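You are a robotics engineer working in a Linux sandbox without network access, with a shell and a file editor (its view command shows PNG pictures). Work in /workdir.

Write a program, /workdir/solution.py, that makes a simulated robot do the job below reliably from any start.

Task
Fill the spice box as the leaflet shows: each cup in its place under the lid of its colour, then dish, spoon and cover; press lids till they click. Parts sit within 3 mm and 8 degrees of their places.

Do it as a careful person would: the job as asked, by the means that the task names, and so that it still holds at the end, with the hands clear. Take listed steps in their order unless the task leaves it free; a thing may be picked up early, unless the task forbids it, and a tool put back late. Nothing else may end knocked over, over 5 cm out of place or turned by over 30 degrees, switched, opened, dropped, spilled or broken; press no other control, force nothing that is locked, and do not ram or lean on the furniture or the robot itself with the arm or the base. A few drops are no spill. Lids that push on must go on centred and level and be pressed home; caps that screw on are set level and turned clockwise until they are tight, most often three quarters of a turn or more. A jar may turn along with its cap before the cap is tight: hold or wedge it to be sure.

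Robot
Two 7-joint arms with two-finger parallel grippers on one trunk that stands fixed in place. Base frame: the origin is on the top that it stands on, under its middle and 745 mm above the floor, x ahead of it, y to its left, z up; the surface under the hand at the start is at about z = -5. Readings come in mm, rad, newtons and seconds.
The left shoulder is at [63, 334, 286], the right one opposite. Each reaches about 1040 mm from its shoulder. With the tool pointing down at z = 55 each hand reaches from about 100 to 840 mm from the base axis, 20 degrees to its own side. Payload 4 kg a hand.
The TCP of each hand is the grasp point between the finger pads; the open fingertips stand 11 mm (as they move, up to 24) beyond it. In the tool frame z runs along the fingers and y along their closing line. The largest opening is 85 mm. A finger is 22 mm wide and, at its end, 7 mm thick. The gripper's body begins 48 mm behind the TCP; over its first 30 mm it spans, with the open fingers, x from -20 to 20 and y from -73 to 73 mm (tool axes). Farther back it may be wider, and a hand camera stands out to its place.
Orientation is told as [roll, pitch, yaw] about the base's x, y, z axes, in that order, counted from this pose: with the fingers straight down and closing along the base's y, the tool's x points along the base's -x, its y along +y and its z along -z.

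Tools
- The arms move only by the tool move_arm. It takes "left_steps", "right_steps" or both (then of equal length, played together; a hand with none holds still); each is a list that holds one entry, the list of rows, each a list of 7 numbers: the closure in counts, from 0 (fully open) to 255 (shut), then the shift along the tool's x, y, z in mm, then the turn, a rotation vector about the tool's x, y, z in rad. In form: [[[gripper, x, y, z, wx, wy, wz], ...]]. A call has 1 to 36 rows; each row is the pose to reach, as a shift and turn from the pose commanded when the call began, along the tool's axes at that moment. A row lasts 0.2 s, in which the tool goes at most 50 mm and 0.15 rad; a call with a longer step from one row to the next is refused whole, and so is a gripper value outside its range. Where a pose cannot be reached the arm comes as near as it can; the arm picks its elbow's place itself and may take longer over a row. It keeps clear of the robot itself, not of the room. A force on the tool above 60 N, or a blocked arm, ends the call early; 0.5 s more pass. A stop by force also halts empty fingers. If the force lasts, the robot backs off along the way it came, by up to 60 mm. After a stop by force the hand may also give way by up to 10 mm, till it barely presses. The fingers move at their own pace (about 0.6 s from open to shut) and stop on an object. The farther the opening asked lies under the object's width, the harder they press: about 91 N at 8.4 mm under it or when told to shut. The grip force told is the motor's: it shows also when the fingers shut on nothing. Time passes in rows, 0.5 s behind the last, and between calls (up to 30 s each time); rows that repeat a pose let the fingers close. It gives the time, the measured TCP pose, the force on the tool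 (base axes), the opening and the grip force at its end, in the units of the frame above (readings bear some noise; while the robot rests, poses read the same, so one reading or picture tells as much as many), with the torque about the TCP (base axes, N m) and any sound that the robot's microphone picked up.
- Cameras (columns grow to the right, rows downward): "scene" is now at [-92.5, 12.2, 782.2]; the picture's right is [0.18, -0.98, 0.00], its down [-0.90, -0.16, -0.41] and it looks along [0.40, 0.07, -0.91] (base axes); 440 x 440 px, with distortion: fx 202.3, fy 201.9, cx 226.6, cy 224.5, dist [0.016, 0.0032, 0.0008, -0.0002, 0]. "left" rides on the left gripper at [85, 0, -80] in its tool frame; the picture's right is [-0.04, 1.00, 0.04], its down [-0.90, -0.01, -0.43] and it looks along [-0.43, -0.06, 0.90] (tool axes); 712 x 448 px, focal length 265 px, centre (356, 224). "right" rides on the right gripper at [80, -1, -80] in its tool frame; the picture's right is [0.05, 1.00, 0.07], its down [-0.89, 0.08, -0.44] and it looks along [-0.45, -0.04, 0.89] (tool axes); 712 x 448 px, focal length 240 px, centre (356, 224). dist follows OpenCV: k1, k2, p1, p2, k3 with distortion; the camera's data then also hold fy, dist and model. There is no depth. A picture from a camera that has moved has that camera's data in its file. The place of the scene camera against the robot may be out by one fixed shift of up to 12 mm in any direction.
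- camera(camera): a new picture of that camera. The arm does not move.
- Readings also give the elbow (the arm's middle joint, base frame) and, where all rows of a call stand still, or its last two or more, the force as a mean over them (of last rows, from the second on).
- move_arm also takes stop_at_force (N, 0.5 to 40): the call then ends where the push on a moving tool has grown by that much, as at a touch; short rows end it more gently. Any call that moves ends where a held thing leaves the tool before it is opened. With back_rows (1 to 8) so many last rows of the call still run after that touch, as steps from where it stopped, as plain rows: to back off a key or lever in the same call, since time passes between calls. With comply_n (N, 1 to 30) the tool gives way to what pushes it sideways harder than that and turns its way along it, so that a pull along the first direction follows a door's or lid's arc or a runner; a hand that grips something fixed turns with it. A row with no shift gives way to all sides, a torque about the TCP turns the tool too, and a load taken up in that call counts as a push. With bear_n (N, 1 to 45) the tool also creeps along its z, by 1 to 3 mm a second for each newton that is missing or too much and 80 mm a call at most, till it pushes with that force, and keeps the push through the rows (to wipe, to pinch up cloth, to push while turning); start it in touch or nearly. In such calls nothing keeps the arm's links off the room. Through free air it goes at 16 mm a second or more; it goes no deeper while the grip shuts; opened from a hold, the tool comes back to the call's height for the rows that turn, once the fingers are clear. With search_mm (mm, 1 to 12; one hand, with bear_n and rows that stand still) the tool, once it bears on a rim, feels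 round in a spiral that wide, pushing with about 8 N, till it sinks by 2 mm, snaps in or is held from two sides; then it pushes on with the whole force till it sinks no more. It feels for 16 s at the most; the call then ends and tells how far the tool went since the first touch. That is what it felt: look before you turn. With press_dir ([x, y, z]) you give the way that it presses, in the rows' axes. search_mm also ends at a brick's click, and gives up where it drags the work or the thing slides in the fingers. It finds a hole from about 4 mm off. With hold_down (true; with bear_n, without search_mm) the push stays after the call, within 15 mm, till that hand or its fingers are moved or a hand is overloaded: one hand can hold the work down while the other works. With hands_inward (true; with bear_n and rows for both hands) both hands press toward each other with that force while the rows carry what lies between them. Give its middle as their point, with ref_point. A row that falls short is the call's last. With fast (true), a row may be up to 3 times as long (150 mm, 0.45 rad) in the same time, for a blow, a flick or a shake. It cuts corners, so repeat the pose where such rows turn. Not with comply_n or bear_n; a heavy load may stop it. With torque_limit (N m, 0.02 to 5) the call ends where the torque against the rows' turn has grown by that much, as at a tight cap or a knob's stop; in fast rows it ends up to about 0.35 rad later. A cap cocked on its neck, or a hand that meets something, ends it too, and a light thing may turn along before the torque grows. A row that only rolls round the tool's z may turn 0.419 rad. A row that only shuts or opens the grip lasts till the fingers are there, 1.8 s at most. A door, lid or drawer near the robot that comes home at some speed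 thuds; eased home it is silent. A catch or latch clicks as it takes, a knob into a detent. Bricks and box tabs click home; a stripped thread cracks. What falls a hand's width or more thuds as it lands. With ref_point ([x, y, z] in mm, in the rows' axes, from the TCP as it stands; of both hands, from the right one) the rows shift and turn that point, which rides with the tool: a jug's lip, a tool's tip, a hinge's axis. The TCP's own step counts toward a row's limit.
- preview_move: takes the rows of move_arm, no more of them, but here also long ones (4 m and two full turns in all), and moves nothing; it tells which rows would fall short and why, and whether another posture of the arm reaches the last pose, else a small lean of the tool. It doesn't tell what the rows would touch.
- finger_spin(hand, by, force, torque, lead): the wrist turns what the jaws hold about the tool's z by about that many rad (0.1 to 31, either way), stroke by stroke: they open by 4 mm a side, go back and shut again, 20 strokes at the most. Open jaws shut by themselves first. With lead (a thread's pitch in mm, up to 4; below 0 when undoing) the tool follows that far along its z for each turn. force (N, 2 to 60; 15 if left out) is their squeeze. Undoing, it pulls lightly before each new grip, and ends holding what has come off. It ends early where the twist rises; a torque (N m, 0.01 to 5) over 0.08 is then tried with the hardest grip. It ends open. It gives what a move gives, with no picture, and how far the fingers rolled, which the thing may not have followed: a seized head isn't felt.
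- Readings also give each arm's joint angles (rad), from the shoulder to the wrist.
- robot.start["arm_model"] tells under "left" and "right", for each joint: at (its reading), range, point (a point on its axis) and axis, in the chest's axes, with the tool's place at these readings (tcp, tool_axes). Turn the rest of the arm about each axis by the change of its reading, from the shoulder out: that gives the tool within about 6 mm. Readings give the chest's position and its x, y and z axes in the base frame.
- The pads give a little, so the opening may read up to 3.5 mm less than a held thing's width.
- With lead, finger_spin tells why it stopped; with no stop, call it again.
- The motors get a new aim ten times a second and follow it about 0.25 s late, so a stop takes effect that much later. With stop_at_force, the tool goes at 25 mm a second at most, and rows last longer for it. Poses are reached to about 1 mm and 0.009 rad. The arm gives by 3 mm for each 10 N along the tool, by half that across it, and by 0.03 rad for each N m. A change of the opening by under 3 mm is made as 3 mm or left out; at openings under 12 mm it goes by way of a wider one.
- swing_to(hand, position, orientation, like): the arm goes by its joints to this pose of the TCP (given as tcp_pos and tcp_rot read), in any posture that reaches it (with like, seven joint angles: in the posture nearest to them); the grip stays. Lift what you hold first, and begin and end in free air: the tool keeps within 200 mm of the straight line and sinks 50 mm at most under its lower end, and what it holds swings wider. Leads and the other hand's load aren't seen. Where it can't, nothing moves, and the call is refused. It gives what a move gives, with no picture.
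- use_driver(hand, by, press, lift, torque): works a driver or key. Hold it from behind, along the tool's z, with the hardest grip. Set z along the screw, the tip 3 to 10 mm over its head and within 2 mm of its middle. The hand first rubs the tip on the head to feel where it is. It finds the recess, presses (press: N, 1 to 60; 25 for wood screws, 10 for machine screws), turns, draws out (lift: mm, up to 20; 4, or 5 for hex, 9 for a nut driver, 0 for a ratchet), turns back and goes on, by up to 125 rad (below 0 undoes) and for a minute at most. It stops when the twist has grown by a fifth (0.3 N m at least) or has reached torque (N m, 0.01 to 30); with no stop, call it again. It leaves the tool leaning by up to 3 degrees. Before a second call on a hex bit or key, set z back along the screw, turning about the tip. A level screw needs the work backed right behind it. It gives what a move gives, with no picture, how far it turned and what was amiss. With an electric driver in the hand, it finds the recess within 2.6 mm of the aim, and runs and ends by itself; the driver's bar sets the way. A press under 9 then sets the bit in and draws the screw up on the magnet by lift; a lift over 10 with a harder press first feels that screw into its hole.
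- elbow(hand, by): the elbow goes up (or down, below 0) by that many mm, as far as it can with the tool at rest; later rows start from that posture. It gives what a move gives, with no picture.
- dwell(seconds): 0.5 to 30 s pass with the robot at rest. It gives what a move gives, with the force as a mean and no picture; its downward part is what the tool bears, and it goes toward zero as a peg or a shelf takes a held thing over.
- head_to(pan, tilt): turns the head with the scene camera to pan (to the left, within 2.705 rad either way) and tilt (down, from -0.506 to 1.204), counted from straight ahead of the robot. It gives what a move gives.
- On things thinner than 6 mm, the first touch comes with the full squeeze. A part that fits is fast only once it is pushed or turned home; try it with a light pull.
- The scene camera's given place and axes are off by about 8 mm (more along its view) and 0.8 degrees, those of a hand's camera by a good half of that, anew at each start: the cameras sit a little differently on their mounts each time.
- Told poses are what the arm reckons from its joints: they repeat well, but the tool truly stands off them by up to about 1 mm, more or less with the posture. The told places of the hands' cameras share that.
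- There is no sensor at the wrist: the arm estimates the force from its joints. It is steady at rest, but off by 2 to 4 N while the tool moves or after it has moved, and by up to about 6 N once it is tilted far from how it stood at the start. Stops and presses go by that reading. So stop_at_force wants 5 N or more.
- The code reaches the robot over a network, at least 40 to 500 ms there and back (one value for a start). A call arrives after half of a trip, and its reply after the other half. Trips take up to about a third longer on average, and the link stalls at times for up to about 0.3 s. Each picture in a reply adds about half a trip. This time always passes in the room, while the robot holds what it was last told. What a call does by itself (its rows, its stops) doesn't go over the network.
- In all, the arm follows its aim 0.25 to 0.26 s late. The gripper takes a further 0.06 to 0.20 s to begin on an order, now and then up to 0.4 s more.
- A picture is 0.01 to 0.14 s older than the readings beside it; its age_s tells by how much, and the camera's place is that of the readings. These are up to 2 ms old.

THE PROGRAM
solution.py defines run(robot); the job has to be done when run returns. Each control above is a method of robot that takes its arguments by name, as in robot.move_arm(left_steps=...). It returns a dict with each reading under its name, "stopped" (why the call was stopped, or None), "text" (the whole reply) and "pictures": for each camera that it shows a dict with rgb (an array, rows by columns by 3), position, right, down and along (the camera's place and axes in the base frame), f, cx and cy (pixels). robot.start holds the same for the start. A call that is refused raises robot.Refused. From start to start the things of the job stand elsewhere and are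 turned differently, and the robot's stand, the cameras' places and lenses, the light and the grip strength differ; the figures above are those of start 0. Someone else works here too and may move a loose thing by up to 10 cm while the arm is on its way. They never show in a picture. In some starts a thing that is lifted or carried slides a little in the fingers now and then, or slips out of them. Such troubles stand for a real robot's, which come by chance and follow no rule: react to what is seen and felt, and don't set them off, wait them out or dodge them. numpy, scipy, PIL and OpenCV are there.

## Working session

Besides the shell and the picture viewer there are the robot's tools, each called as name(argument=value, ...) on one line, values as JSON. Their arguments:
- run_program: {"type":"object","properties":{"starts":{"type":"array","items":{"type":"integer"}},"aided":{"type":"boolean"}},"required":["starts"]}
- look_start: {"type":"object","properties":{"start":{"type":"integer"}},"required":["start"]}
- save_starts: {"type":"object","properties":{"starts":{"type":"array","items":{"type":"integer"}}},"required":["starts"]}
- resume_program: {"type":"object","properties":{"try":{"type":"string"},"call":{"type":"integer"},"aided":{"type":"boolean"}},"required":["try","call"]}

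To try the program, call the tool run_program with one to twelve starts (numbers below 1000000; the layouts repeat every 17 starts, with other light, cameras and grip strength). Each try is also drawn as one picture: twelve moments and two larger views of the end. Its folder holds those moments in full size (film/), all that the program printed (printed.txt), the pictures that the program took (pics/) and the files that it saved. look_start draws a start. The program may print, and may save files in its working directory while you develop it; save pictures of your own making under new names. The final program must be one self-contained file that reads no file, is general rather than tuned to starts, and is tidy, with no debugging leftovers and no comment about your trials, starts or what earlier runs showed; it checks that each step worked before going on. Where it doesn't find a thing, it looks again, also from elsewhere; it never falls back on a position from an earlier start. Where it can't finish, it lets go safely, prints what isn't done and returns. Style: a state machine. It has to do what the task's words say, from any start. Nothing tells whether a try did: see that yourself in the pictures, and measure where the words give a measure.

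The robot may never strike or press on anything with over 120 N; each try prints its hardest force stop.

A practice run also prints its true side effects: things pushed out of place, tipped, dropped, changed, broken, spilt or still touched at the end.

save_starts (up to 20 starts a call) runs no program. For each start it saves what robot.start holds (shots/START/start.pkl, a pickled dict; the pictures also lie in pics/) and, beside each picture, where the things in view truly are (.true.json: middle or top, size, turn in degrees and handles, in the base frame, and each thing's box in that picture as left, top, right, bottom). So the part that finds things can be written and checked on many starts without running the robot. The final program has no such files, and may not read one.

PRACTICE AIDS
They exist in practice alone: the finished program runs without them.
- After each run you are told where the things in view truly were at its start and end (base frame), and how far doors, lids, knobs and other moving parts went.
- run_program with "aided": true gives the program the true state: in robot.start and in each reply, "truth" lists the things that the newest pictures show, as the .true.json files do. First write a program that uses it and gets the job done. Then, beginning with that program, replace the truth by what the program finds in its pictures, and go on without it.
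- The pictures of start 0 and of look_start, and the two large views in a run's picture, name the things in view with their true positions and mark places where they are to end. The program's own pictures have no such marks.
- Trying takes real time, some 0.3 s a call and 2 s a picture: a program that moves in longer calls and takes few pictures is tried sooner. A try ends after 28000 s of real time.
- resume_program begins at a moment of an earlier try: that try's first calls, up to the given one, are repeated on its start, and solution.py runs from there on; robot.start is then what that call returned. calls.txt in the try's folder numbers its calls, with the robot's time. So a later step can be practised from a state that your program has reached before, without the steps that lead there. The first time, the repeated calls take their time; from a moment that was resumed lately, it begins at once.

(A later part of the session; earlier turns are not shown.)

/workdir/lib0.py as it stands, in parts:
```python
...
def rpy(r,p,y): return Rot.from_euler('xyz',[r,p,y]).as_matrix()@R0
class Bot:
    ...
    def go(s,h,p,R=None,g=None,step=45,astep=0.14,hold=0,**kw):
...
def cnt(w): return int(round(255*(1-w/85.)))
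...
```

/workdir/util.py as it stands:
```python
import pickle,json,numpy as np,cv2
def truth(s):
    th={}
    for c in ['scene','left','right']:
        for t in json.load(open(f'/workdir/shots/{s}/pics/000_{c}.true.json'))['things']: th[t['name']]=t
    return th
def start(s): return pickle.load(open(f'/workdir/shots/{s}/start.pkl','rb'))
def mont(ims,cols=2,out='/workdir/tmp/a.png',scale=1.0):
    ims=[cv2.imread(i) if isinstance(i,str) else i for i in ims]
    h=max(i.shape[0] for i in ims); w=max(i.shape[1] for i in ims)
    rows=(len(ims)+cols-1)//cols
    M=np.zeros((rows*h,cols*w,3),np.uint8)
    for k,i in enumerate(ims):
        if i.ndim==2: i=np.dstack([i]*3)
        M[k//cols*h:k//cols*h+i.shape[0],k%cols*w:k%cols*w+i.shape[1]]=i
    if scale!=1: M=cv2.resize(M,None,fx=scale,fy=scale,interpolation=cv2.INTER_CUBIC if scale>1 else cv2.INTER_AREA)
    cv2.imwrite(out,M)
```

run_program(starts=[1,4,16], aided=true)

```text
start 1: the program ran to its end; ended at 5 s after 4 calls; force stops 0; side effects: none; picture: runs/010_start1/film.png
truly, at the start (base frame, mm): spice tin middle [367.0, 121.0, 45.0], turned 98.0 degrees; yellow turmeric cup middle [264.0, 229.0, 26.0], turned 17.0 degrees; red chilli cup middle [436.0, 537.0, 23.0], turned 80.0 degrees; green coriander cup middle [170.0, 340.0, 18.0], turned -148.0 degrees; white ginger cup middle [240.0, 292.0, 26.0], turned 173.0 degrees; blue mustard cup middle [343.0, 462.0, 26.0], turned 60.0 degrees; orange cumin cup middle [123.0, 443.0, 18.0], turned -56.0 degrees; black pepper cup middle [525.0, 493.0, 24.0], turned -54.0 degrees; inner dish middle [398.0, 327.0, 16.0], turned 101.0 degrees; brass spice spoon middle [227.0, 131.0, 13.0], turned -96.0 degrees; yellow cup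 lid middle [236.0, -28.0, 18.0], turned 14.0 degrees; red cup lid middle [503.0, -234.0, 17.0], turned -124.0 degrees; green cup lid middle [401.0, -231.0, 18.0], turned -114.0 degrees; white cup lid middle [203.0, -194.0, 18.0], turned -175.0 degrees; blue cup lid middle [319.0, -283.0, 15.0], turned 82.0 degrees; orange cup lid middle [143.0, -3.0, 11.0], turned -54.0 degrees
truly, at the end (base frame, mm): spice tin middle [367.0, 121.0, 45.0], turned 98.0 degrees; yellow turmeric cup middle [264.0, 229.0, 26.0], turned 17.0 degrees; inner dish middle [398.0, 327.0, 16.0], turned 101.0 degrees; yellow cup lid middle [236.0, -28.0, 18.0], turned 14.0 degrees; red cup lid middle [503.0, -234.0, 17.0], turned -124.0 degrees; green cup lid middle [401.0, -231.0, 18.0], turned -114.0 degrees; blue cup lid middle [319.0, -283.0, 15.0], turned 82.0 degrees; spice tin cover middle [396.0, -86.0, 23.0], turned 101.0 degrees; spice box leaflet middle [627.0, 133.0, 132.0], turned -92.0 degrees; spice box board middle [359.0, 128.0, 4.0], turned -91.0 degrees
19

start 4: the program ran to its end; ended at 7 s after 4 calls; force stops 0; side effects: none; picture: runs/010_start4/film.png
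truly, at the start (base frame, mm): spice tin middle [370.0, -83.0, 31.0], turned -86.0 degrees; yellow turmeric cup middle [132.0, 107.0, 6.0], turned 123.0 degrees; red chilli cup middle [365.0, 334.0, 11.0], turned -106.0 degrees; green coriander cup middle [230.0, 182.0, 14.0], turned -67.0 degrees; white ginger cup middle [274.0, 328.0, 11.0], turned -164.0 degrees; blue mustard cup middle [133.0, -251.0, 6.0], turned 170.0 degrees; orange cumin cup middle [141.0, 189.0, 9.0], turned -77.0 degrees; black pepper cup middle [449.0, 333.0, 12.0], turned -44.0 degrees; inner dish middle [363.0, 87.0, 6.0], turned 50.0 degrees; brass spice spoon middle [238.0, -63.0, 3.0], turned -62.0 degrees; yellow cup lid middle [328.0, -504.0, 4.0], turned -172.0 degrees; red cup lid middle [500.0, -515.0, 0.0], turned 163.0 degrees; green cup lid middle [242.0, -168.0, 7.0], turned -160.0 degrees; white cup lid middle [235.0, -265.0, 7.0], turned 56.0 degrees; blue cup lid middle [217.0, -465.0, 7.0], turned 80.0 degrees; orange cup lid middle [381.0, -401.0, 7.0], turned 81.0 degrees
truly, at the end (base frame, mm): spice tin middle [370.0, -83.0, 31.0], turned -86.0 degrees; inner dish middle [363.0, 87.0, 6.0], turned 50.0 degrees; yellow cup lid middle [328.0, -504.0, 4.0], turned -172.0 degrees; red cup lid middle [500.0, -515.0, 0.0], turned 163.0 degrees; orange cup lid middle [381.0, -401.0, 7.0], turned 81.0 degrees; spice tin cover middle [388.0, -264.0, 12.0], turned 106.0 degrees; spice box leaflet middle [601.0, -31.0, 123.0], turned -89.0 degrees
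19

start 16: the program ran to its end; ended at 5 s after 4 calls; force stops 0; side effects: none; picture: runs/010_start16/film.png
truly, at the start (base frame, mm): spice tin middle [462.0, 220.0, 37.0], turned -44.0 degrees; yellow turmeric cup middle [330.0, 529.0, 10.0], turned 114.0 degrees; red chilli cup middle [619.0, 521.0, 18.0], turned 160.0 degrees; green coriander cup middle [700.0, 531.0, 18.0], turned -41.0 degrees; white ginger cup middle [488.0, 513.0, 18.0], turned -78.0 degrees; blue mustard cup middle [398.0, 403.0, 18.0], turned -39.0 degrees; orange cumin cup middle [441.0, 676.0, 10.0], turned 137.0 degrees; black pepper cup middle [802.0, 421.0, 15.0], turned 145.0 degrees; inner dish middle [577.0, 383.0, 9.0], turned 85.0 degrees; brass spice spoon middle [346.0, 339.0, 6.0], turned 33.0 degrees; yellow cup lid middle [236.0, 227.0, 11.0], turned 129.0 degrees; red cup lid middle [424.0, -95.0, 3.0], turned -70.0 degrees; green cup lid middle [103.0, 75.0, 11.0], turned 83.0 degrees; white cup lid middle [283.0, 278.0, 11.0], turned 71.0 degrees; blue cup lid middle [114.0, -42.0, 3.0], turned 151.0 degrees; orange cup lid middle [165.0, 50.0, 11.0], turned -45.0 degrees
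truly, at the end (base frame, mm): spice tin middle [462.0, 220.0, 37.0], turned -44.0 degrees; yellow turmeric cup middle [330.0, 529.0, 10.0], turned 114.0 degrees; red chilli cup middle [619.0, 521.0, 18.0], turned 160.0 degrees; green coriander cup middle [700.0, 531.0, 18.0], turned -41.0 degrees; white ginger cup middle [488.0, 513.0, 18.0], turned -78.0 degrees; blue mustard cup middle [398.0, 403.0, 18.0], turned -39.0 degrees; black pepper cup middle [802.0, 421.0, 15.0], turned 145.0 degrees; inner dish middle [577.0, 383.0, 9.0], turned 85.0 degrees; brass spice spoon middle [346.0, 339.0, 6.0], turned 33.0 degrees; yellow cup lid middle [236.0, 227.0, 11.0], turned 129.0 degrees; red cup lid middle [424.0, -95.0, 3.0], turned -70.0 degrees; white cup lid middle [283.0, 278.0, 11.0], turned 71.0 degrees; spice tin cover middle [306.0, 95.0, 16.0], turned -170.0 degrees; spice box leaflet middle [656.0, 119.0, 125.0], turned -134.0 degrees; spice box board middle [425.0, 268.0, -4.0], turned -133.0 degrees
19
```

```bash
cd /workdir; python3 -c "
import pickle,glob
for f in sorted(glob.glob('runs/010*/**/truth.pkl',recursive=True)):
    T=pickle.load(open(f,'rb')); print(f)
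    for n,t in T.items():
        if 'cup' not in n: print('  ',list(t.values()))
"
```

```text
runs/010_start1/truth.pkl
   ['spice tin', [367.0, 121.0, 45.0], [173.0, 173.0, 75.0], 98.0, 0, [7.0, 82.0]]
   ['inner dish', [398.0, 327.0, 16.0], [173.0, 173.0, 18.0], 101.0, 0, [7.0, 26.0]]
   ['brass spice spoon', [227.0, 131.0, 13.0], [86.0, 29.0, 11.0], -96.0, 0, [7.0, 19.0]]
   ['spice tin cover', [396.0, -86.0, 23.0], [182.0, 182.0, 31.0], 101.0, 0, [7.0, 39.0]]
   ['spice box leaflet', [627.0, 133.0, 132.0], [420.0, 193.0, 265.0], -92.0, 0, [0.0, 265.0]]
   ['spice box board', [359.0, 128.0, 4.0], [794.0, 297.0, 8.0], -91.0, 0, [0.0, 7.0]]
runs/010_start16/truth.pkl
   ['spice tin', [462.0, 220.0, 37.0], [170.0, 170.0, 73.0], -44.0, 0, [0.0, 74.0]]
   ['inner dish', [577.0, 383.0, 9.0], [170.0, 170.0, 18.0], 85.0, 0, [0.0, 18.0]]
   ['brass spice spoon', [346.0, 339.0, 6.0], [85.0, 28.0, 11.0], 33.0, 0, [0.0, 11.0]]
   ['spice tin cover', [306.0, 95.0, 16.0], [179.0, 179.0, 31.0], -170.0, 0, [0.0, 31.0]]
   ['spice box leaflet', [656.0, 119.0, 125.0], [420.0, 193.0, 265.0], -134.0, 0, [-7.0, 258.0]]
   ['spice box board', [425.0, 268.0, -4.0], [824.0, 308.0, 8.0], -133.0, 0, [-7.0, 0.0]]
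runs/010_start4/truth.pkl
   ['spice tin', [370.0, -83.0, 31.0], [154.0, 154.0, 67.0], -86.0, 0, [-2.0, 65.0]]
   ['inner dish', [363.0, 87.0, 6.0], [154.0, 154.0, 16.0], 50.0, 0, [-2.0, 14.0]]
   ['brass spice spoon', [238.0, -63.0, 3.0], [77.0, 26.0, 10.0], -62.0, 0, [-2.0, 8.0]]
   ['spice tin cover', [388.0, -264.0, 12.0], [162.0, 162.0, 28.0], 106.0, 0, [-2.0, 26.0]]
   ['spice box leaflet', [601.0, -31.0, 123.0], [420.0, 193.0, 265.0], -89.0, 0, [-10.0, 255.0]]
   ['spice box board', [333.0, -85.0, -6.0], [802.0, 298.0, 8.0], -86.0, 0, [-10.0, -2.0]]
```

```bash
mkdir -p /workdir/src; cd /workdir; cat > src/a_head.py <<'EOF'
"""Fills the spice box as its leaflet shows: cups, lids, dish, spoon, cover.

Lengths are in mm, angles in rad, poses are 4x4 matrices in the robot's base frame.
The parts' measures below are nominal; the set's true scale is measured on the tin.
"""
import itertools

import cv2
import numpy as np
from scipy.ndimage import maximum_filter
from scipy.optimize import linear_sum_assignment
from scipy.spatial.transform import Rotation

HANDS = ("left", "right")
COLOURS = ("yellow", "red", "green", "white", "blue", "orange", "black")
UP = np.array([0.0, 0.0, 1.0])

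BOARD_SIZE, BOARD_THICK = (810.0, 302.0), 8.0
EOF
cat > src/b_geom.py <<'EOF'


# ---------------------------------------------------------------- geometry

def unit(v):
    v = np.asarray(v, float)
    return v / np.maximum(np.linalg.norm(v, axis=-1, keepdims=True), 1e-9)


def wrap(angle):
    return (angle + np.pi) % (2 * np.pi) - np.pi


def heading(angle):
    return np.array([np.cos(angle), np.sin(angle), 0.0])


def bearing(v):
    return float(np.arctan2(v[1], v[0]))


def flat_distance(a, b):
    return float(np.hypot(a[0] - b[0], a[1] - b[1]))


def turn(rotvec):
    return cv2.Rodrigues(np.asarray(rotvec, float))[0]


def turn_of(matrix):
    return Rotation.from_matrix(matrix).as_rotvec()


def turn_between(a, b):
    """The shortest rotation that takes direction a to direction b."""
    axis = np.cross(a, b)
    return turn(unit(axis) * np.arctan2(np.linalg.norm(axis), np.dot(a, b)))


def pose(position=(0, 0, 0), rotation=None):
    matrix = np.eye(4)
    matrix[:3, 3] = position
    if rotation is not None:
        matrix[:3, :3] = rotation
    return matrix


def inverse(matrix):
    return pose(-matrix[:3, :3].T @ matrix[:3, 3], matrix[:3, :3].T)


def apply(matrix, points):
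    return np.asarray(points, float) @ matrix[:3, :3].T + matrix[:3, 3]


def shifted(matrix, by):
    return pose(matrix[:3, 3] + by, matrix[:3, :3])


def tilt_of(matrix):
    return float(np.arccos(np.clip(abs(matrix[2, 2]), 0, 1)))


def pointing_down(camera_side, lean=0.0):
    """Tool axes with the fingers down and the camera toward a bearing; lean swings the fingers that way."""
    x = heading(camera_side)
    return np.column_stack([x, np.cross(-UP, x), -UP]) @ turn([0, lean, 0])
EOF
cat > src/c_vision.py <<'EOF'


# ---------------------------------------------------------------- pictures and outline fitting

class View:
    """A picture, freed of lens distortion, with its camera."""

    def __init__(self, picture, mount=None, tool=None):
        self.focal = np.array([picture["f"], picture.get("fy") or picture["f"]], float)
        self.centre = np.array([picture["cx"], picture["cy"]], float) - 0.5
        self.rgb = np.ascontiguousarray(picture["rgb"][..., :3])
        if picture.get("dist") is not None:
            lens = np.array([[self.focal[0], 0, self.centre[0]], [0, self.focal[1], self.centre[1]], [0, 0, 1]])
            self.rgb = cv2.undistort(self.rgb, lens, np.asarray(picture["dist"], float))
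        axes = np.column_stack([picture["right"], picture["down"], picture["along"]])
        self.told = pose(picture["position"], turn(turn_of(axes)))
        self.mount = np.zeros(6) if mount is None else mount
        self.tool = tool
        self.free = np.zeros(self.rgb.shape[:2], np.uint8)
        self.free[3:-3, 3:-3] = 1
        self._tone = None

    @property
    def pose(self):
        """The camera's pose, corrected by how it sits on its mount."""
        return self.told @ pose(self.mount[:3], turn(self.mount[3:]))

    @property
    def tone(self):
        """The picture on a log scale, on which an edge is as strong in shadow as in light."""
        if self._tone is None:
            self._tone = np.log(cv2.GaussianBlur(self.rgb.astype(np.float32), (0, 0), 0.7) + 25)
        return self._tone

    def project(self, points):
        local = apply(inverse(self.pose), points)
        depth = local[..., 2:]
        return np.where(depth > 5, local[..., :2] / np.maximum(depth, 5) * self.focal + self.centre, -1e4)

    def on_level(self, pixel, z):
        """Where the ray of a pixel meets the level z."""
        camera = self.pose
        ray = camera[:3, :3] @ np.append((np.asarray(pixel) - self.centre) / self.focal, 1)
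        return camera[:3, 3] + ray * (z - camera[2, 3]) / ray[2]

    def shows(self, pixels):
        return sample(self.free, pixels, cv2.INTER_NEAREST, cv2.BORDER_CONSTANT) > 0


def sample(image, pixels, mode=cv2.INTER_LINEAR, border=cv2.BORDER_REPLICATE):
    grid = np.clip(pixels, -2e4, 2e4).astype(np.float32).reshape(-1, pixels.shape[-2], 2)
    return cv2.remap(image, grid, None, mode, borderMode=border).reshape(pixels.shape[:-1] + image.shape[2:])


def level_grid(frame, xs, ys, z=0.0):
    """Points of a plane of a frame, as rows (ys) by columns (xs)."""
    gx, gy = np.meshgrid(xs, ys)
    return apply(frame, np.dstack([gx, gy, np.full(gx.shape, float(z))]))
EOF
cat > build.sh <<'EOF'
#!/bin/sh
cd /workdir; cat src/[a-y]_*.py > full.py
EOF
chmod +x build.sh; ./build.sh; cat > t1.py <<'EOF'
from util import *
from full import *
ims=[]
for s in (0,1,3,5,6,7,14,15,16,20,23,24,31,32,33,22):
    v=View(start(s)['pictures']['scene'])
    g=level_grid(np.eye(4),np.arange(-100,1000,4.),np.arange(-950,950,4.))
    im=sample(v.rgb,v.project(g),border=cv2.BORDER_CONSTANT)
    ims.append(im.transpose(1,0,2)[::-1,::-1,::-1])
mont(ims,4)
EOF
python3 t1.py
```

```text
(no output)
```

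View /workdir/tmp/a.png

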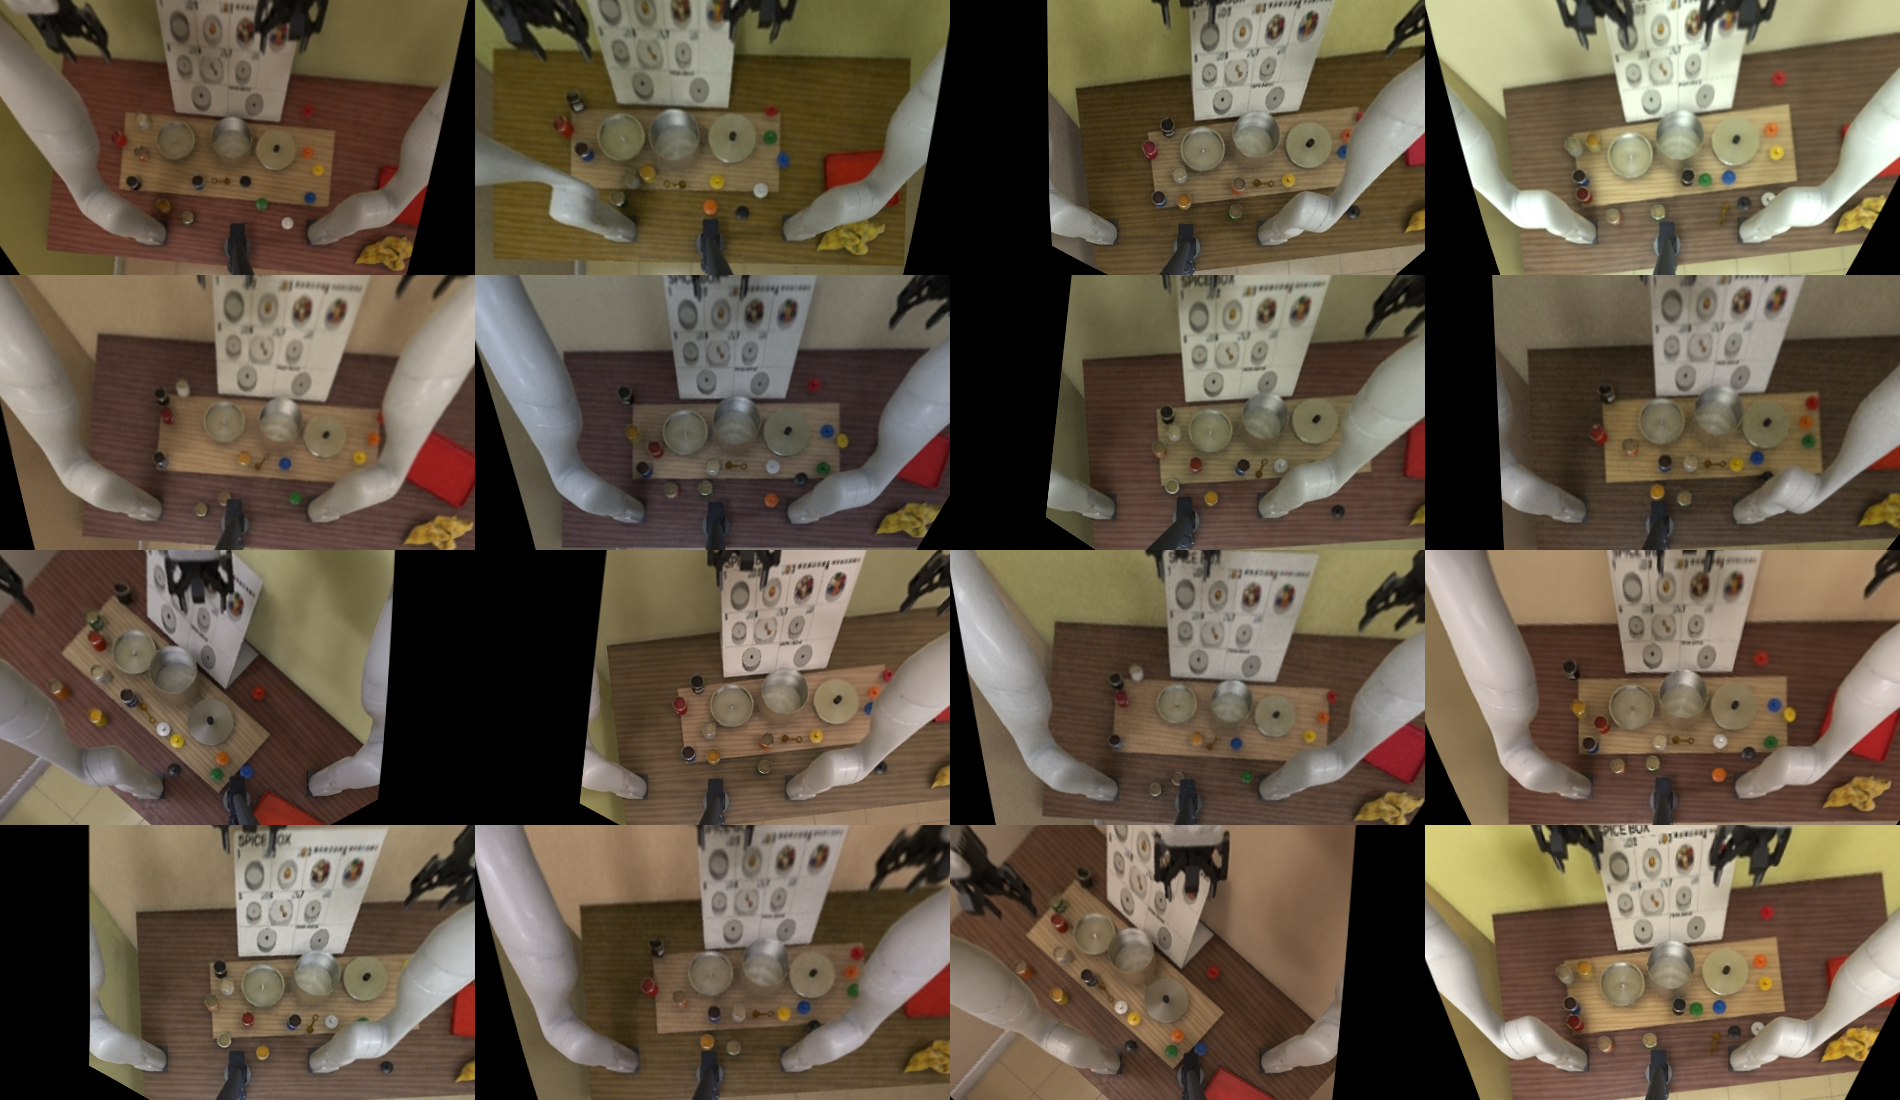

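```bash
cd /workdir; cat > src/c_vision.py <<'EOF'


# ---------------------------------------------------------------- pictures and outline fitting

class Estimate:
    """Numbers to be fitted, with what is expected of them and how far they may stray from that."""

    def __init__(self, values, spread):
        self.values = np.array(values, float)
        self.expected = self.values.copy()
        self.spread = np.array(spread, float)


class View:
    """A picture, freed of lens distortion, with its camera."""

    def __init__(self, picture, mount, tool=None):
        self.focal = np.array([picture["f"], picture.get("fy") or picture["f"]], float)
        self.centre = np.array([picture["cx"], picture["cy"]], float) - 0.5
        self.rgb = np.ascontiguousarray(picture["rgb"][..., :3])
        if picture.get("dist") is not None:
            lens = np.array([[self.focal[0], 0, self.centre[0]], [0, self.focal[1], self.centre[1]], [0, 0, 1]])
            self.rgb = cv2.undistort(self.rgb, lens, np.asarray(picture["dist"], float))
        self.smooth = cv2.GaussianBlur(self.rgb.astype(np.float32), (0, 0), 0.6)
        axes = np.column_stack([picture["right"], picture["down"], picture["along"]])
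        self.told = pose(picture["position"], turn(turn_of(axes)))
        self.mount = mount
        self.tool = tool
        self.free = np.zeros(self.rgb.shape[:2], np.uint8)
        self.free[3:-3, 3:-3] = 1

    @property
    def pose(self):
        """The camera's pose, corrected by how it sits on its mount."""
        return self.told @ pose(self.mount.values[:3], turn(self.mount.values[3:]))

    @property
    def eye(self):
        return apply(self.told, self.mount.values[:3])

    def project(self, points):
        local = apply(inverse(self.pose), points)
        depth = local[..., 2:]
        return np.where(depth > 5, local[..., :2] / np.maximum(depth, 5) * self.focal + self.centre, -1e4)

    def shows(self, pixels):
        return sample(self.free, pixels, cv2.INTER_NEAREST, cv2.BORDER_CONSTANT) > 0

    def colours(self, points):
        """The colours of those points that are in sight."""
        pixels = self.project(points)
        return sample(self.smooth, pixels)[self.shows(pixels)]

    def hide(self, points, margin=3):
        """Marks what the convex body with these corners covers as out of sight."""
        pixels = self.project(points)
        pixels = pixels[np.abs(pixels).max(axis=1) < 5e3]
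        if len(pixels) >= 3:
            hull = cv2.convexHull(np.round(pixels).astype(np.int32))
            cv2.fillConvexPoly(self.free, hull, 0)
            cv2.polylines(self.free, [hull], True, 0, 2 * margin + 1)


def sample(image, pixels, mode=cv2.INTER_LINEAR, border=cv2.BORDER_REPLICATE):
    shape = pixels.shape[:-1] + image.shape[2:]
    if pixels.size == 0:
        return np.zeros(shape, image.dtype)
    grid = np.clip(pixels, -2e4, 2e4).astype(np.float32).reshape(-1, pixels.shape[-2], 2)
    return cv2.remap(image, grid, None, mode, borderMode=border).reshape(shape)


def level_grid(frame, xs, ys, z=0.0):
    """Points of a plane of a frame, as rows (ys) by columns (xs)."""
    gx, gy = np.meshgrid(xs, ys)
    return apply(frame, np.dstack([gx, gy, np.full(gx.shape, float(z))]))


class Edges:
    """For each point of a shape's outline that a view shows, the likeliest edge within reach (pixels)."""

    def __init__(self, shape, view, reach):
        points, tangents = shape.outline(view)
        pixels = view.project(shape.place(points, view))
        shown = view.shows(pixels)
        self.share = shown.mean() if len(shown) else 0.0
        self.points, pixels = points[shown], pixels[shown]
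        along = unit(view.project(shape.place(self.points + 0.2 * tangents[shown], view)) - pixels)
        self.normals = along[:, ::-1] * [1, -1]
        steps = np.arange(-np.ceil(2 * reach) - 3, np.ceil(2 * reach) + 4) / 2
        lines = pixels[:, None] + steps[:, None] * self.normals[:, None]
        before, mid, after = (sample(view.smooth, lines + k * along[:, None], cv2.INTER_CUBIC) for k in (-1, 0, 1))
        profile = (before + mid + after) / 3
        level = profile.mean(axis=(1, 2))[:, None] + 25
        slope = np.linalg.norm(profile[:, 2:] - profile[:, :-2], axis=2) / level
        crosswise = np.linalg.norm(after - before, axis=2)[:, 2:-2] / 2 / level
        low, top, high = slope[:, :-2], slope[:, 1:-1], slope[:, 2:]
        offsets = steps[2:-2] + 0.25 * (high - low) / np.maximum(2 * top - low - high, 1e-6)
        strength = (top > low) * (top >= high) * top ** 2 / (top ** 2 + 4 * crosswise ** 2 + 0.04 ** 2)
        best = np.argmax(strength * np.exp(-np.minimum((offsets / reach) ** 2, 50) * 1.5), axis=1)
        rows = np.arange(len(best))
        self.strength = strength[rows, best]
        self.offsets = np.where(self.strength > 0, offsets[rows, best], 0)
        self.pixels = pixels

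    @property
    def support(self):
        """How much of the outline in sight lies on a clear edge, from 0 to 1."""
        return float(np.mean(self.strength * np.exp(-0.5 * self.offsets ** 2))) if len(self.points) else 0.0


def fit(pairs, reaches=(4, 3, 2, 1.5, 1.5), mounts=False):
    """Moves shapes, and the cameras' mounts if asked, till the outlines lie on edges; pairs are (shape, view)."""
    blocks = list(dict.fromkeys([shape for shape, _ in pairs] + [view.mount for _, view in pairs if mounts]))
    free = {block: np.flatnonzero(block.spread > 0) for block in blocks}
    ends = np.cumsum([len(free[block]) for block in blocks])
    columns = {block: np.arange(end - len(free[block]), end) for block, end in zip(blocks, ends)}
    for reach in reaches if pairs else ():
        normal = np.eye(ends[-1])
        pull = np.concatenate([(b.expected - b.values)[free[b]] / b.spread[free[b]] for b in blocks])
        for shape, view in pairs:
            edges = Edges(shape, view, reach)
            if len(edges.points) < 6:
                continue
            used = [shape, view.mount] if mounts else [shape]
            slopes = []
            for block in used:
                for i in free[block]:
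                    block.values[i] += 1e-3 * block.spread[i]
                    moved = view.project(shape.place(edges.points, view)) - edges.pixels
                    block.values[i] -= 1e-3 * block.spread[i]
                    slopes.append((moved * edges.normals).sum(axis=1) * 1e3)
            slopes = np.array(slopes)
            weights = edges.strength / (1 + (2.5 * edges.offsets / reach) ** 2)
            at = np.concatenate([columns[block] for block in used])
            normal[np.ix_(at, at)] += (slopes * weights) @ slopes.T
            pull[at] += (slopes * weights) @ edges.offsets
        step = np.linalg.solve(normal, pull)
        for block in blocks:
            block.values[free[block]] += step[columns[block]] * block.spread[free[block]]


def support(shape, views, least_share=0.3):
    """How well the views that show the shape bear it out, from 0 to 1."""
    found = [e for e in (Edges(shape, view, 1.5) for view in views) if e.share >= least_share]
    return sum(e.support * e.share for e in found) / sum(e.share for e in found) if found else 0.0
EOF
cat > src/d_shapes.py <<'EOF'


# ---------------------------------------------------------------- shapes

def circle(radius, z=0.0, count=48, x=0.0):
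    angles = np.arange(count) * 2 * np.pi / count
    c, s, o = np.cos(angles), np.sin(angles), np.zeros(count)
    return np.column_stack([x + radius * c, radius * s, o + z]), np.column_stack([-s, c, o])


def line(a, b, count):
    a, b = np.asarray(a, float), np.asarray(b, float)
    return a + (np.arange(count)[:, None] + 0.5) / count * (b - a), np.tile(unit(b - a), (count, 1))


def joined(*curves):
    return tuple(np.concatenate(part) for part in zip(*curves))


def only(curve, keep):
    return curve[0][keep], curve[1][keep]


def rectangle(half_x, half_y, count):
    corners = [(half_x, half_y, 0), (-half_x, half_y, 0), (-half_x, -half_y, 0), (half_x, -half_y, 0)]
    return joined(*(line(corners[i - 1], corners[i], count) for i in range(4)))


class Board(Estimate):
    """The board's top: x, y, z, the bearing toward the leaflet, its depth and its length."""

    def __init__(self, x, y, facing):
        super().__init__([x, y, 3, facing, BOARD_SIZE[1], BOARD_SIZE[0]], [20, 20, 0, 0.05, 10, 25])

    @property
    def frame(self):
        return pose(self.values[:3], turn(UP * self.values[3]))

    def outline(self, view):
        return rectangle(150, 400, 40)

    def place(self, points, view=None):
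        return apply(self.frame, points * [self.values[4] / 300, self.values[5] / 800, 1])
EOF
cat > src/e_find.py <<'EOF'


# ---------------------------------------------------------------- finding things

def find_board(view):
    """The light rectangle of the board on the darker top, and how clear it is."""
    cell, band = 6.0, 3
    xs, ys = np.arange(-150, 900, cell), np.arange(-1000, 1000, cell)
    half_x, half_y = (int(size / 2 / cell) for size in BOARD_SIZE[::-1])
    tone = np.log(view.smooth.mean(axis=2) + 10)
    best = (-1.0, None)
    for facing in np.radians(np.arange(-80, 81, 2)):
        points = level_grid(pose(rotation=turn(UP * facing)), xs, ys)
        pixels = view.project(points)
        plan, shown = cv2.blur(sample(tone, pixels), (3, 3)), view.shows(pixels)
        total = 0
        for axis, half, length in ((1, half_x, half_y), (0, half_y, half_x)):
            rise = np.clip(np.roll(plan, -band, axis) - np.roll(plan, band, axis), -0.3, 0.3) / 0.3
            rise *= np.roll(shown, -band, axis) & np.roll(shown, band, axis)
            rise = cv2.blur(rise, (1, 2 * length) if axis else (2 * length, 1))
            total = total + (np.roll(rise, half, axis) - np.roll(rise, -half, axis)) * (0.3 if axis else 0.2)
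        at = np.unravel_index(np.argmax(total), total.shape)
        if total[at] > best[0]:
            best = (float(total[at]), Board(*points[at][:2], facing))
    fit([(best[1], view)], (6, 5, 4, 3, 2, 1.5))
    return best[1], best[0]
EOF
./build.sh; cat > t1.py <<'EOF'
from util import *
from full import *
import time
ims=[];P=[]
for s in range(37):
    d=start(s)
    v=View(d['pictures']['scene'],Estimate(np.zeros(6),np.ones(6)))
    t=time.time(); b,q=find_board(v)
    if s<17: print(s,b.values.round(2),round(q,2),round(support(b,[v]),2),round(time.time()-t,1),np.round(d['left_joint angles'],1),np.round(d['right_joint angles'],1))
    else: print(s,b.values.round(2),round(q,2))
    if s<17: P+=[(n,apply(inverse(b.frame),t['centre'])) for n,t in truth(s).items()]
for k in ('tin','cover','dish','spoon',' cup','lid'):
    a=np.array([p for n,p in P if n.endswith(k)]); print(k,a.min(0).round(),a.max(0).round())
EOF
python3 -c "
import numpy as np; np.set_printoptions(suppress=True,linewidth=200)
exec(open('t1.py').read())"; echo "np.set_printoptions(suppress=True,linewidth=200)" >> util.py
```

```text
0 [357.58  39.22   3.    -0.09 305.47 836.91] 0.75 0.85 0.4 [ 0.6  0.4  1.1  1.7 -0.4  1.3 -2.6] [ 0.2  0.4 -0.6  1.4  0.2  1.4  2.4]
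1 [394.15 145.82   3.    -0.02 313.08 830.36] 0.7 0.73 0.4 [ 1.7 -0.4  1.1  1.8  0.4  1.5  2.5] [ 0.2  0.4 -0.5  1.4  0.2  1.4  2.4]
2 [361.07 -30.15   3.    -0.08 305.69 816.92] 0.9 0.76 0.4 [ 0.1  0.4 -0.6  1.4  0.2  1.4  2.4] [-0.7  0.5 -1.3  1.5  0.5  1.5  2.5]
3 [ 973.24 -774.2     3.      0.23  311.47  794.83] 0.61 0.27 0.4 [ 0.7  0.5 -0.   0.9  0.   1.7  2.4] [-0.2  0.5  0.5  1.3 -0.2  1.4 -2.4]
4 [328.32 -83.53   3.     0.06 298.94 806.46] 0.84 0.8 0.4 [ 0.3  0.4 -0.4  1.4  0.1  1.4  2.5] [ 0.6  0.6  1.1  1.4 -0.5  1.5 -2.6]
5 [ 374.08 -122.74    3.      0.13  303.06  805.31] 0.87 0.72 0.4 [-0.   0.3 -0.7  1.5  0.2  1.4  2.5] [-0.   0.3 -0.7  1.5  0.2  1.4  2.5]
6 [ 335.81 -149.51    3.     -0.07  302.1   827.22] 0.7 0.6 0.4 [ 0.5  0.5 -0.2  1.   0.1  1.6  2.4] [ 0.3  0.6  1.   1.3 -0.5  1.5 -2.5]
7 [331.89 -95.98   3.     0.   297.53 824.67] 0.66 0.75 0.4 [ 0.6  0.5 -0.1  1.   0.1  1.7  2.4] [ 0.2  0.4  0.8  1.5 -0.3  1.4 -2.5]
8 [350.53 103.25   3.     0.12 297.31 820.6 ] 0.78 0.77 0.4 [ 0.   0.2 -0.5  1.6  0.1  1.4  2.6] [-0.1  0.4 -0.8  1.6  0.3  1.3  2.5]
9 [333.82 -47.95   3.    -0.11 316.1  822.8 ] 0.75 0.79 0.4 [-0.1  0.3 -0.6  1.6  0.1  1.4  2.6] [-0.6  0.6 -1.4  1.5  0.6  1.5  2.4]
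10 [362.71  -8.49   3.     0.07 316.02 800.97] 0.73 0.75 0.4 [ 0.1  0.3 -0.4  1.4  0.1  1.5  2.6] [-0.   0.3 -0.6  1.5  0.2  1.4  2.5]
11 [349.    51.78   3.    -0.06 308.41 789.24] 0.71 0.69 0.4 [ 0.   0.3 -0.5  1.6  0.1  1.3  2.6] [-0.2  0.3 -0.8  1.7  0.3  1.2  2.5]
12 [347.14 -50.96   3.    -0.05 301.38 814.13] 0.85 0.78 0.4 [-0.1  0.3 -0.7  1.7  0.2  1.2  2.5] [-0.4  0.5 -1.1  1.4  0.5  1.5  2.5]
13 [375.7  -24.86   3.     0.05 303.42 814.02] 0.87 0.79 0.4 [-0.2  0.6 -0.9  1.4  0.4  1.4  2.5] [-0.1  0.3 -0.7  1.5  0.2  1.4  2.6]
14 [ 907.4  -770.34    3.      0.1   320.49  838.79] 0.61 0.3 0.4 [ 0.7  0.6 -0.   0.9  0.   1.7  2.4] [ 0.2  0.2  0.9  1.6 -0.2  1.4 -2.5]
15 [ 345.66 -174.02    3.      0.05  321.7   809.11] 0.66 0.6 0.4 [ 0.6  0.6 -0.2  0.9  0.1  1.7  2.4] [-0.4  0.4  0.4  1.3 -0.2  1.4 -2.4]
16 [420.1  283.82   3.    -0.72 312.56 837.51] 0.75 0.86 0.4 [-0.1  0.2  0.4  1.6 -0.1  1.4 -2.6] [ 0.8  0.7  0.   1.  -0.   1.5  2.3]
17 [352.44  45.78   3.    -0.08 309.1  842.65] 0.74
18 [382.25 125.22   3.    -0.04 305.5  813.99] 0.88
19 [312.75  14.73   3.    -0.09 304.52 799.95] 0.91
20 [ 340.93 -287.08    3.      0.12  298.64  820.24] 0.57
21 [314.48 -79.69   3.     0.05 291.32 788.28] 0.8
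22 [355.11 -75.1    3.     0.11 297.58 800.92] 0.83
23 [ 313.77 -158.45    3.     -0.05  294.11  805.75] 0.71
24 [334.94 -98.72   3.     0.01 300.56 798.04] 0.67
25 [340.33  83.49   3.     0.11 291.88 812.78] 0.66
26 [332.19 -58.59   3.    -0.11 308.6  799.52] 0.66
27 [349.65 -42.31   3.     0.08 320.45 817.41] 0.8
28 [336.2   81.01   3.    -0.05 306.   842.93] 0.69
29 [328.44 -69.4    3.    -0.06 302.96 819.84] 0.85
30 [351.44 -31.01   3.     0.06 302.34 819.28] 0.92
31 [ 818.6  -395.21    3.      0.08  310.86  813.01] 0.55
32 [ 71.8  184.4    3.     1.25 307.19 839.01] 0.57
33 [399.55 248.13   3.    -0.73 302.01 793.95] 0.93
34 [348.08  27.91   3.    -0.08 306.25 838.17] 0.74
35 [340.23 123.27   3.    -0.01 297.25 798.03] 0.81
36 [340.15  -8.99   3.    -0.08 312.36 811.4 ] 0.91
tin [-489.  -34.   28.] [ 74. 634.  42.]
cover [-484.  415.   18.] [-484.  415.   18.]
dish [-486.  168.    3.] [ 55. 828.  13.]
spoon [-649.  -68.   -5.] [-89. 620.  10.]
 cup [-746. -156.    3.] [ 233. 1037.   23.]
lid [-780. -460.   -3.] [262. 522.  15.]
```

```bash
cd /workdir; cat lib0.py > solution.py; cat >> solution.py <<'EOF'
def run(robot):
    b=Bot(robot); L,Rr='left','right'; log=[]
    def pic(c):
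        r=robot.camera(camera=c); log.append((c,r['pictures'][c],{k:v for k,v in b.st.items() if k!='pictures'}))
    def J(h,t=''): print(t,b.st['time_s'],b.st[h+'_tcp_pos'],b.st[h+'_joint angles'],b.st[h+'_elbow'],{k:v for k,v in b.st.items() if k not in robot.start})
    b.st=robot.elbow(hand=L,by=200); J(L,'elbow')
    b.st=robot.swing_to(hand=L,position=[400,120,200],orientation=[0,0,2.6],like=[0.55,0.3,0,1.7,0,1.1,0]); J(L,'swing')
    b.st=robot.swing_to(hand=Rr,position=[400,-150,280],orientation=[0,0,-2.6],like=[0.5,0.3,0,1.7,0,1.1,0]); J(Rr,'swing')
    b.go(Rr,[400,-80,190],rpy(0,1.57,-1.57)); J(Rr)
    b.go(L,None,rpy(0,0,3.14),g=cnt(14)); pic(Rr); pic(L)
    b.go(L,None,rpy(0,0,1.57)); pic(Rr)
    b.go(L,[400,30,290]); pic(Rr)
    b.go(Rr,[400,-200,200],rpy(0,0,-2.6)); 
    b.go(L,[400,400,250],rpy(0,0,3.14)); J(L)
    b.st=robot.swing_to(hand=Rr,position=[300,-200,300],orientation=[0,1.4,-0.7]); J(Rr,'swing'); pic(Rr)
    pickle.dump(log,open('log.pkl','wb'))
    p=np.array([400,400,250.]); R=rpy(0,0,3.14)
    for d in ([0,0,-100],[0,0,0],[0,0,0],[0,0,-30],[0,0,0],[0,0,-10],[100,-100,0],[0,0,0],[0,0,0],[0,0,-20],[1,0,0],[0,1,0],[-1,0,0],[0,0,-5]):
        p=p+d; b.go(L,p,R); print(d,np.round(b.pose(L)[0]-p,1),np.round(Rot.from_matrix(b.pose(L)[1]@R.T).as_rotvec(),3),end=' ')
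        b.st=robot.dwell(seconds=0.5); print(np.round(b.pose(L)[0]-p,1))
EOF
```

```text
(no output)
```

run_program(starts=[5])

```text
start 5: the program ran to its end; ended at 86 s after 43 calls; force stops 0; side effects: none; picture: runs/011_start5/film.png
truly, at the start (base frame, mm): spice tin middle [389.0, -46.0, 38.0], turned -90.0 degrees; yellow turmeric cup middle [404.0, 285.0, 18.0], turned -70.0 degrees; red chilli cup middle [198.0, 324.0, 18.0], turned -159.0 degrees; green coriander cup middle [130.0, 34.0, 11.0], turned -2.0 degrees; white ginger cup middle [388.0, 364.0, 18.0], turned 69.0 degrees; blue mustard cup middle [267.0, 336.0, 18.0], turned 33.0 degrees; orange cumin cup middle [117.0, 209.0, 11.0], turned -78.0 degrees; black pepper cup middle [262.0, -80.0, 18.0], turned 75.0 degrees; inner dish middle [354.0, 143.0, 9.0], turned -42.0 degrees; brass spice spoon middle [125.0, -223.0, -2.0], turned -18.0 degrees; yellow cup lid middle [361.0, -424.0, 11.0], turned 128.0 degrees; red cup lid middle [653.0, -437.0, 3.0], turned 144.0 degrees; green cup lid middle [259.0, -149.0, 11.0], turned 104.0 degrees; white cup lid middle [183.0, -398.0, 3.0], turned 120.0 degrees; blue cup lid middle [267.0, -241.0, 11.0], turned -130.0 degrees; orange cup lid middle [450.0, -404.0, 11.0], turned -153.0 degrees
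truly, at the end (base frame, mm): spice tin middle [389.0, -46.0, 38.0], turned -90.0 degrees; yellow turmeric cup middle [404.0, 285.0, 18.0], turned -70.0 degrees; red chilli cup middle [198.0, 324.0, 18.0], turned -159.0 degrees; green coriander cup middle [130.0, 34.0, 11.0], turned -2.0 degrees; white ginger cup middle [388.0, 364.0, 18.0], turned 69.0 degrees; blue mustard cup middle [267.0, 336.0, 18.0], turned 33.0 degrees; orange cumin cup middle [117.0, 209.0, 11.0], turned -78.0 degrees; black pepper cup middle [262.0, -80.0, 18.0], turned 75.0 degrees; inner dish middle [354.0, 143.0, 9.0], turned -42.0 degrees; brass spice spoon middle [125.0, -223.0, -2.0], turned -18.0 degrees; yellow cup lid middle [361.0, -424.0, 11.0], turned 128.0 degrees; green cup lid middle [259.0, -149.0, 11.0], turned 104.0 degrees; white cup lid middle [183.0, -398.0, 3.0], turned 120.0 degrees; blue cup lid middle [267.0, -241.0, 11.0], turned -130.0 degrees; orange cup lid middle [450.0, -404.0, 11.0], turned -153.0 degrees; black cup lid middle [169.0, -304.0, 3.0], turned 59.0 degrees
elbow 1.6 [437.6, 141.3, 324.7] [0.155, 0.302, -0.426, 1.47, 0.131, 1.396, 2.557] [181.9, 317.2, 688.0] {'left hand out of reach, approached as far as the arm can': 'row 1'}
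swing 10.2 [400.2, 120.0, 199.9] [0.476, 0.339, -0.098, 1.819, 0.038, 0.988, -0.044] [186.0, 270.8, 682.9] {}
swing 18.3 [400.0, -150.2, 280.1] [0.456, 0.215, -0.033, 1.705, 0.005, 1.222, 0.052] [142.9, -295.9, 697.0] {}
 22.7 [399.8, -79.5, 189.5] [-0.656, 1.203, -0.663, 2.142, -1.178, 0.963, 3.014] [366.0, -574.0, 441.0] {"right joints allow a turn about the tool's z of": [6.283, -2.094]}
 40.0 [401.5, 400.9, 249.5] [-0.101, 0.161, 0.129, 1.88, -0.028, 1.103, 0.248] [127.0, 342.0, 701.0] {"left joints allow a turn about the tool's z of": [2.967, -3.491]}
swing 46.7 [299.7, -199.7, 299.7] [-0.696, 0.998, -0.974, 1.714, -0.333, 1.658, 2.175] [323.8, -561.9, 518.0] {}
[0, 0, -100] [-0.4  0.2  0. ] [0.003 0.005 0.002] [-0.3  0.3  0.3]
[0, 0, 0] [ 0.6  0.5 -0.8] [0.003 0.003 0.002] [ 0.6  0.5 -0.6]
[0, 0, 0] [-0.5 -0.6  0.3] [-0.005 -0.005  0.002] [-0.5 -0.6  0.1]
[0, 0, -30] [ 0.1  0.2 -0.6] [ 0.002 -0.003 -0.007] [ 0.1  0.  -0.1]
[0, 0, 0] [ 0.  -0.1 -0.3] [0.003 0.004 0.001] [ 0.1  0.  -0.2]
[0, 0, -10] [-0.1  0.5 -0.1] [0.003 0.004 0.001] [-0.2  0.4  0.1]
[100, -100, 0] [-0.3  0.8  1.8] [-0.005 -0.005  0.001] [-0.3  0.7  1.7]
[0, 0, 0] [ 0.  -0.3 -0.4] [0.005 0.002 0.001] [ 0.1 -0.1 -0.4]
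[0, 0, 0] [ 1.  -1.  -0.1] [-0.005 -0.006  0.002] [ 1.  -1.  -0.3]
[0, 0, -20] [-0.3  0.6 -0.4] [-0.004  0.004 -0.007] [-0.5  0.6 -0.4]
[1, 0, 0] [-0.1 -0.3  0.2] [-0.005  0.003  0.003] [-0.1 -0.4  0.2]
[0, 1, 0] [ 0.2 -0.2  0.4] [ 0.004 -0.007  0.001] [ 0.1 -0.2  0.3]
[-1, 0, 0] [-0.1  0.1  0.1] [-0.005  0.003  0.003] [0.  0.1 0.1]
[0, 0, -5] [-0.7  0.6 -0.2] [ 0.002 -0.002 -0.004] [-0.1  0.4  0.1]
```

```bash
cd /workdir; cut -c1-300 runs/011*/printed.txt; python3 -c "
from util import *
log=pickle.load(open('runs/011_start5/log.pkl','rb'))
mont([log[i][1]['rgb'][...,::-1] for i in (0,2,3,4)],2,scale=1.25)"
```

```text
elbow 1.6 [437.6, 141.3, 324.7] [0.155, 0.302, -0.426, 1.47, 0.131, 1.396, 2.557] [181.9, 317.2, 688.0] {'left hand out of reach, approached as far as the arm can': 'row 1'}
swing 10.2 [400.2, 120.0, 199.9] [0.476, 0.339, -0.098, 1.819, 0.038, 0.988, -0.044] [186.0, 270.8, 682.9] {}
swing 18.3 [400.0, -150.2, 280.1] [0.456, 0.215, -0.033, 1.705, 0.005, 1.222, 0.052] [142.9, -295.9, 697.0] {}
 22.7 [399.8, -79.5, 189.5] [-0.656, 1.203, -0.663, 2.142, -1.178, 0.963, 3.014] [366.0, -574.0, 441.0] {"right joints allow a turn about the tool's z of": [6.283, -2.094]}
 40.0 [401.5, 400.9, 249.5] [-0.101, 0.161, 0.129, 1.88, -0.028, 1.103, 0.248] [127.0, 342.0, 701.0] {"left joints allow a turn about the tool's z of": [2.967, -3.491]}
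swing 46.7 [299.7, -199.7, 299.7] [-0.696, 0.998, -0.974, 1.714, -0.333, 1.658, 2.175] [323.8, -561.9, 518.0] {}
[0, 0, -100] [-0.4  0.2  0. ] [0.003 0.005 0.002] [-0.3  0.3  0.3]
[0, 0, 0] [ 0.6  0.5 -0.8] [0.003 0.003 0.002] [ 0.6  0.5 -0.6]
[0, 0, 0] [-0.5 -0.6  0.3] [-0.005 -0.005  0.002] [-0.5 -0.6  0.1]
[0, 0, -30] [ 0.1  0.2 -0.6] [ 0.002 -0.003 -0.007] [ 0.1  0.  -0.1]
[0, 0, 0] [ 0.  -0.1 -0.3] [0.003 0.004 0.001] [ 0.1  0.  -0.2]
[0, 0, -10] [-0.1  0.5 -0.1] [0.003 0.004 0.001] [-0.2  0.4  0.1]
[100, -100, 0] [-0.3  0.8  1.8] [-0.005 -0.005  0.001] [-0.3  0.7  1.7]
[0, 0, 0] [ 0.  -0.3 -0.4] [0.005 0.002 0.001] [ 0.1 -0.1 -0.4]
[0, 0, 0] [ 1.  -1.  -0.1] [-0.005 -0.006  0.002] [ 1.  -1.  -0.3]
[0, 0, -20] [-0.3  0.6 -0.4] [-0.004  0.004 -0.007] [-0.5  0.6 -0.4]
[1, 0, 0] [-0.1 -0.3  0.2] [-0.005  0.003  0.003] [-0.1 -0.4  0.2]
[0, 1, 0] [ 0.2 -0.2  0.4] [ 0.004 -0.007  0.001] [ 0.1 -0.2  0.3]
[-1, 0, 0] [-0.1  0.1  0.1] [-0.005  0.003  0.003] [0.  0.1 0.1]
[0, 0, -5] [-0.7  0.6 -0.2] [ 0.002 -0.002 -0.004] [-0.1  0.4  0.1]
```

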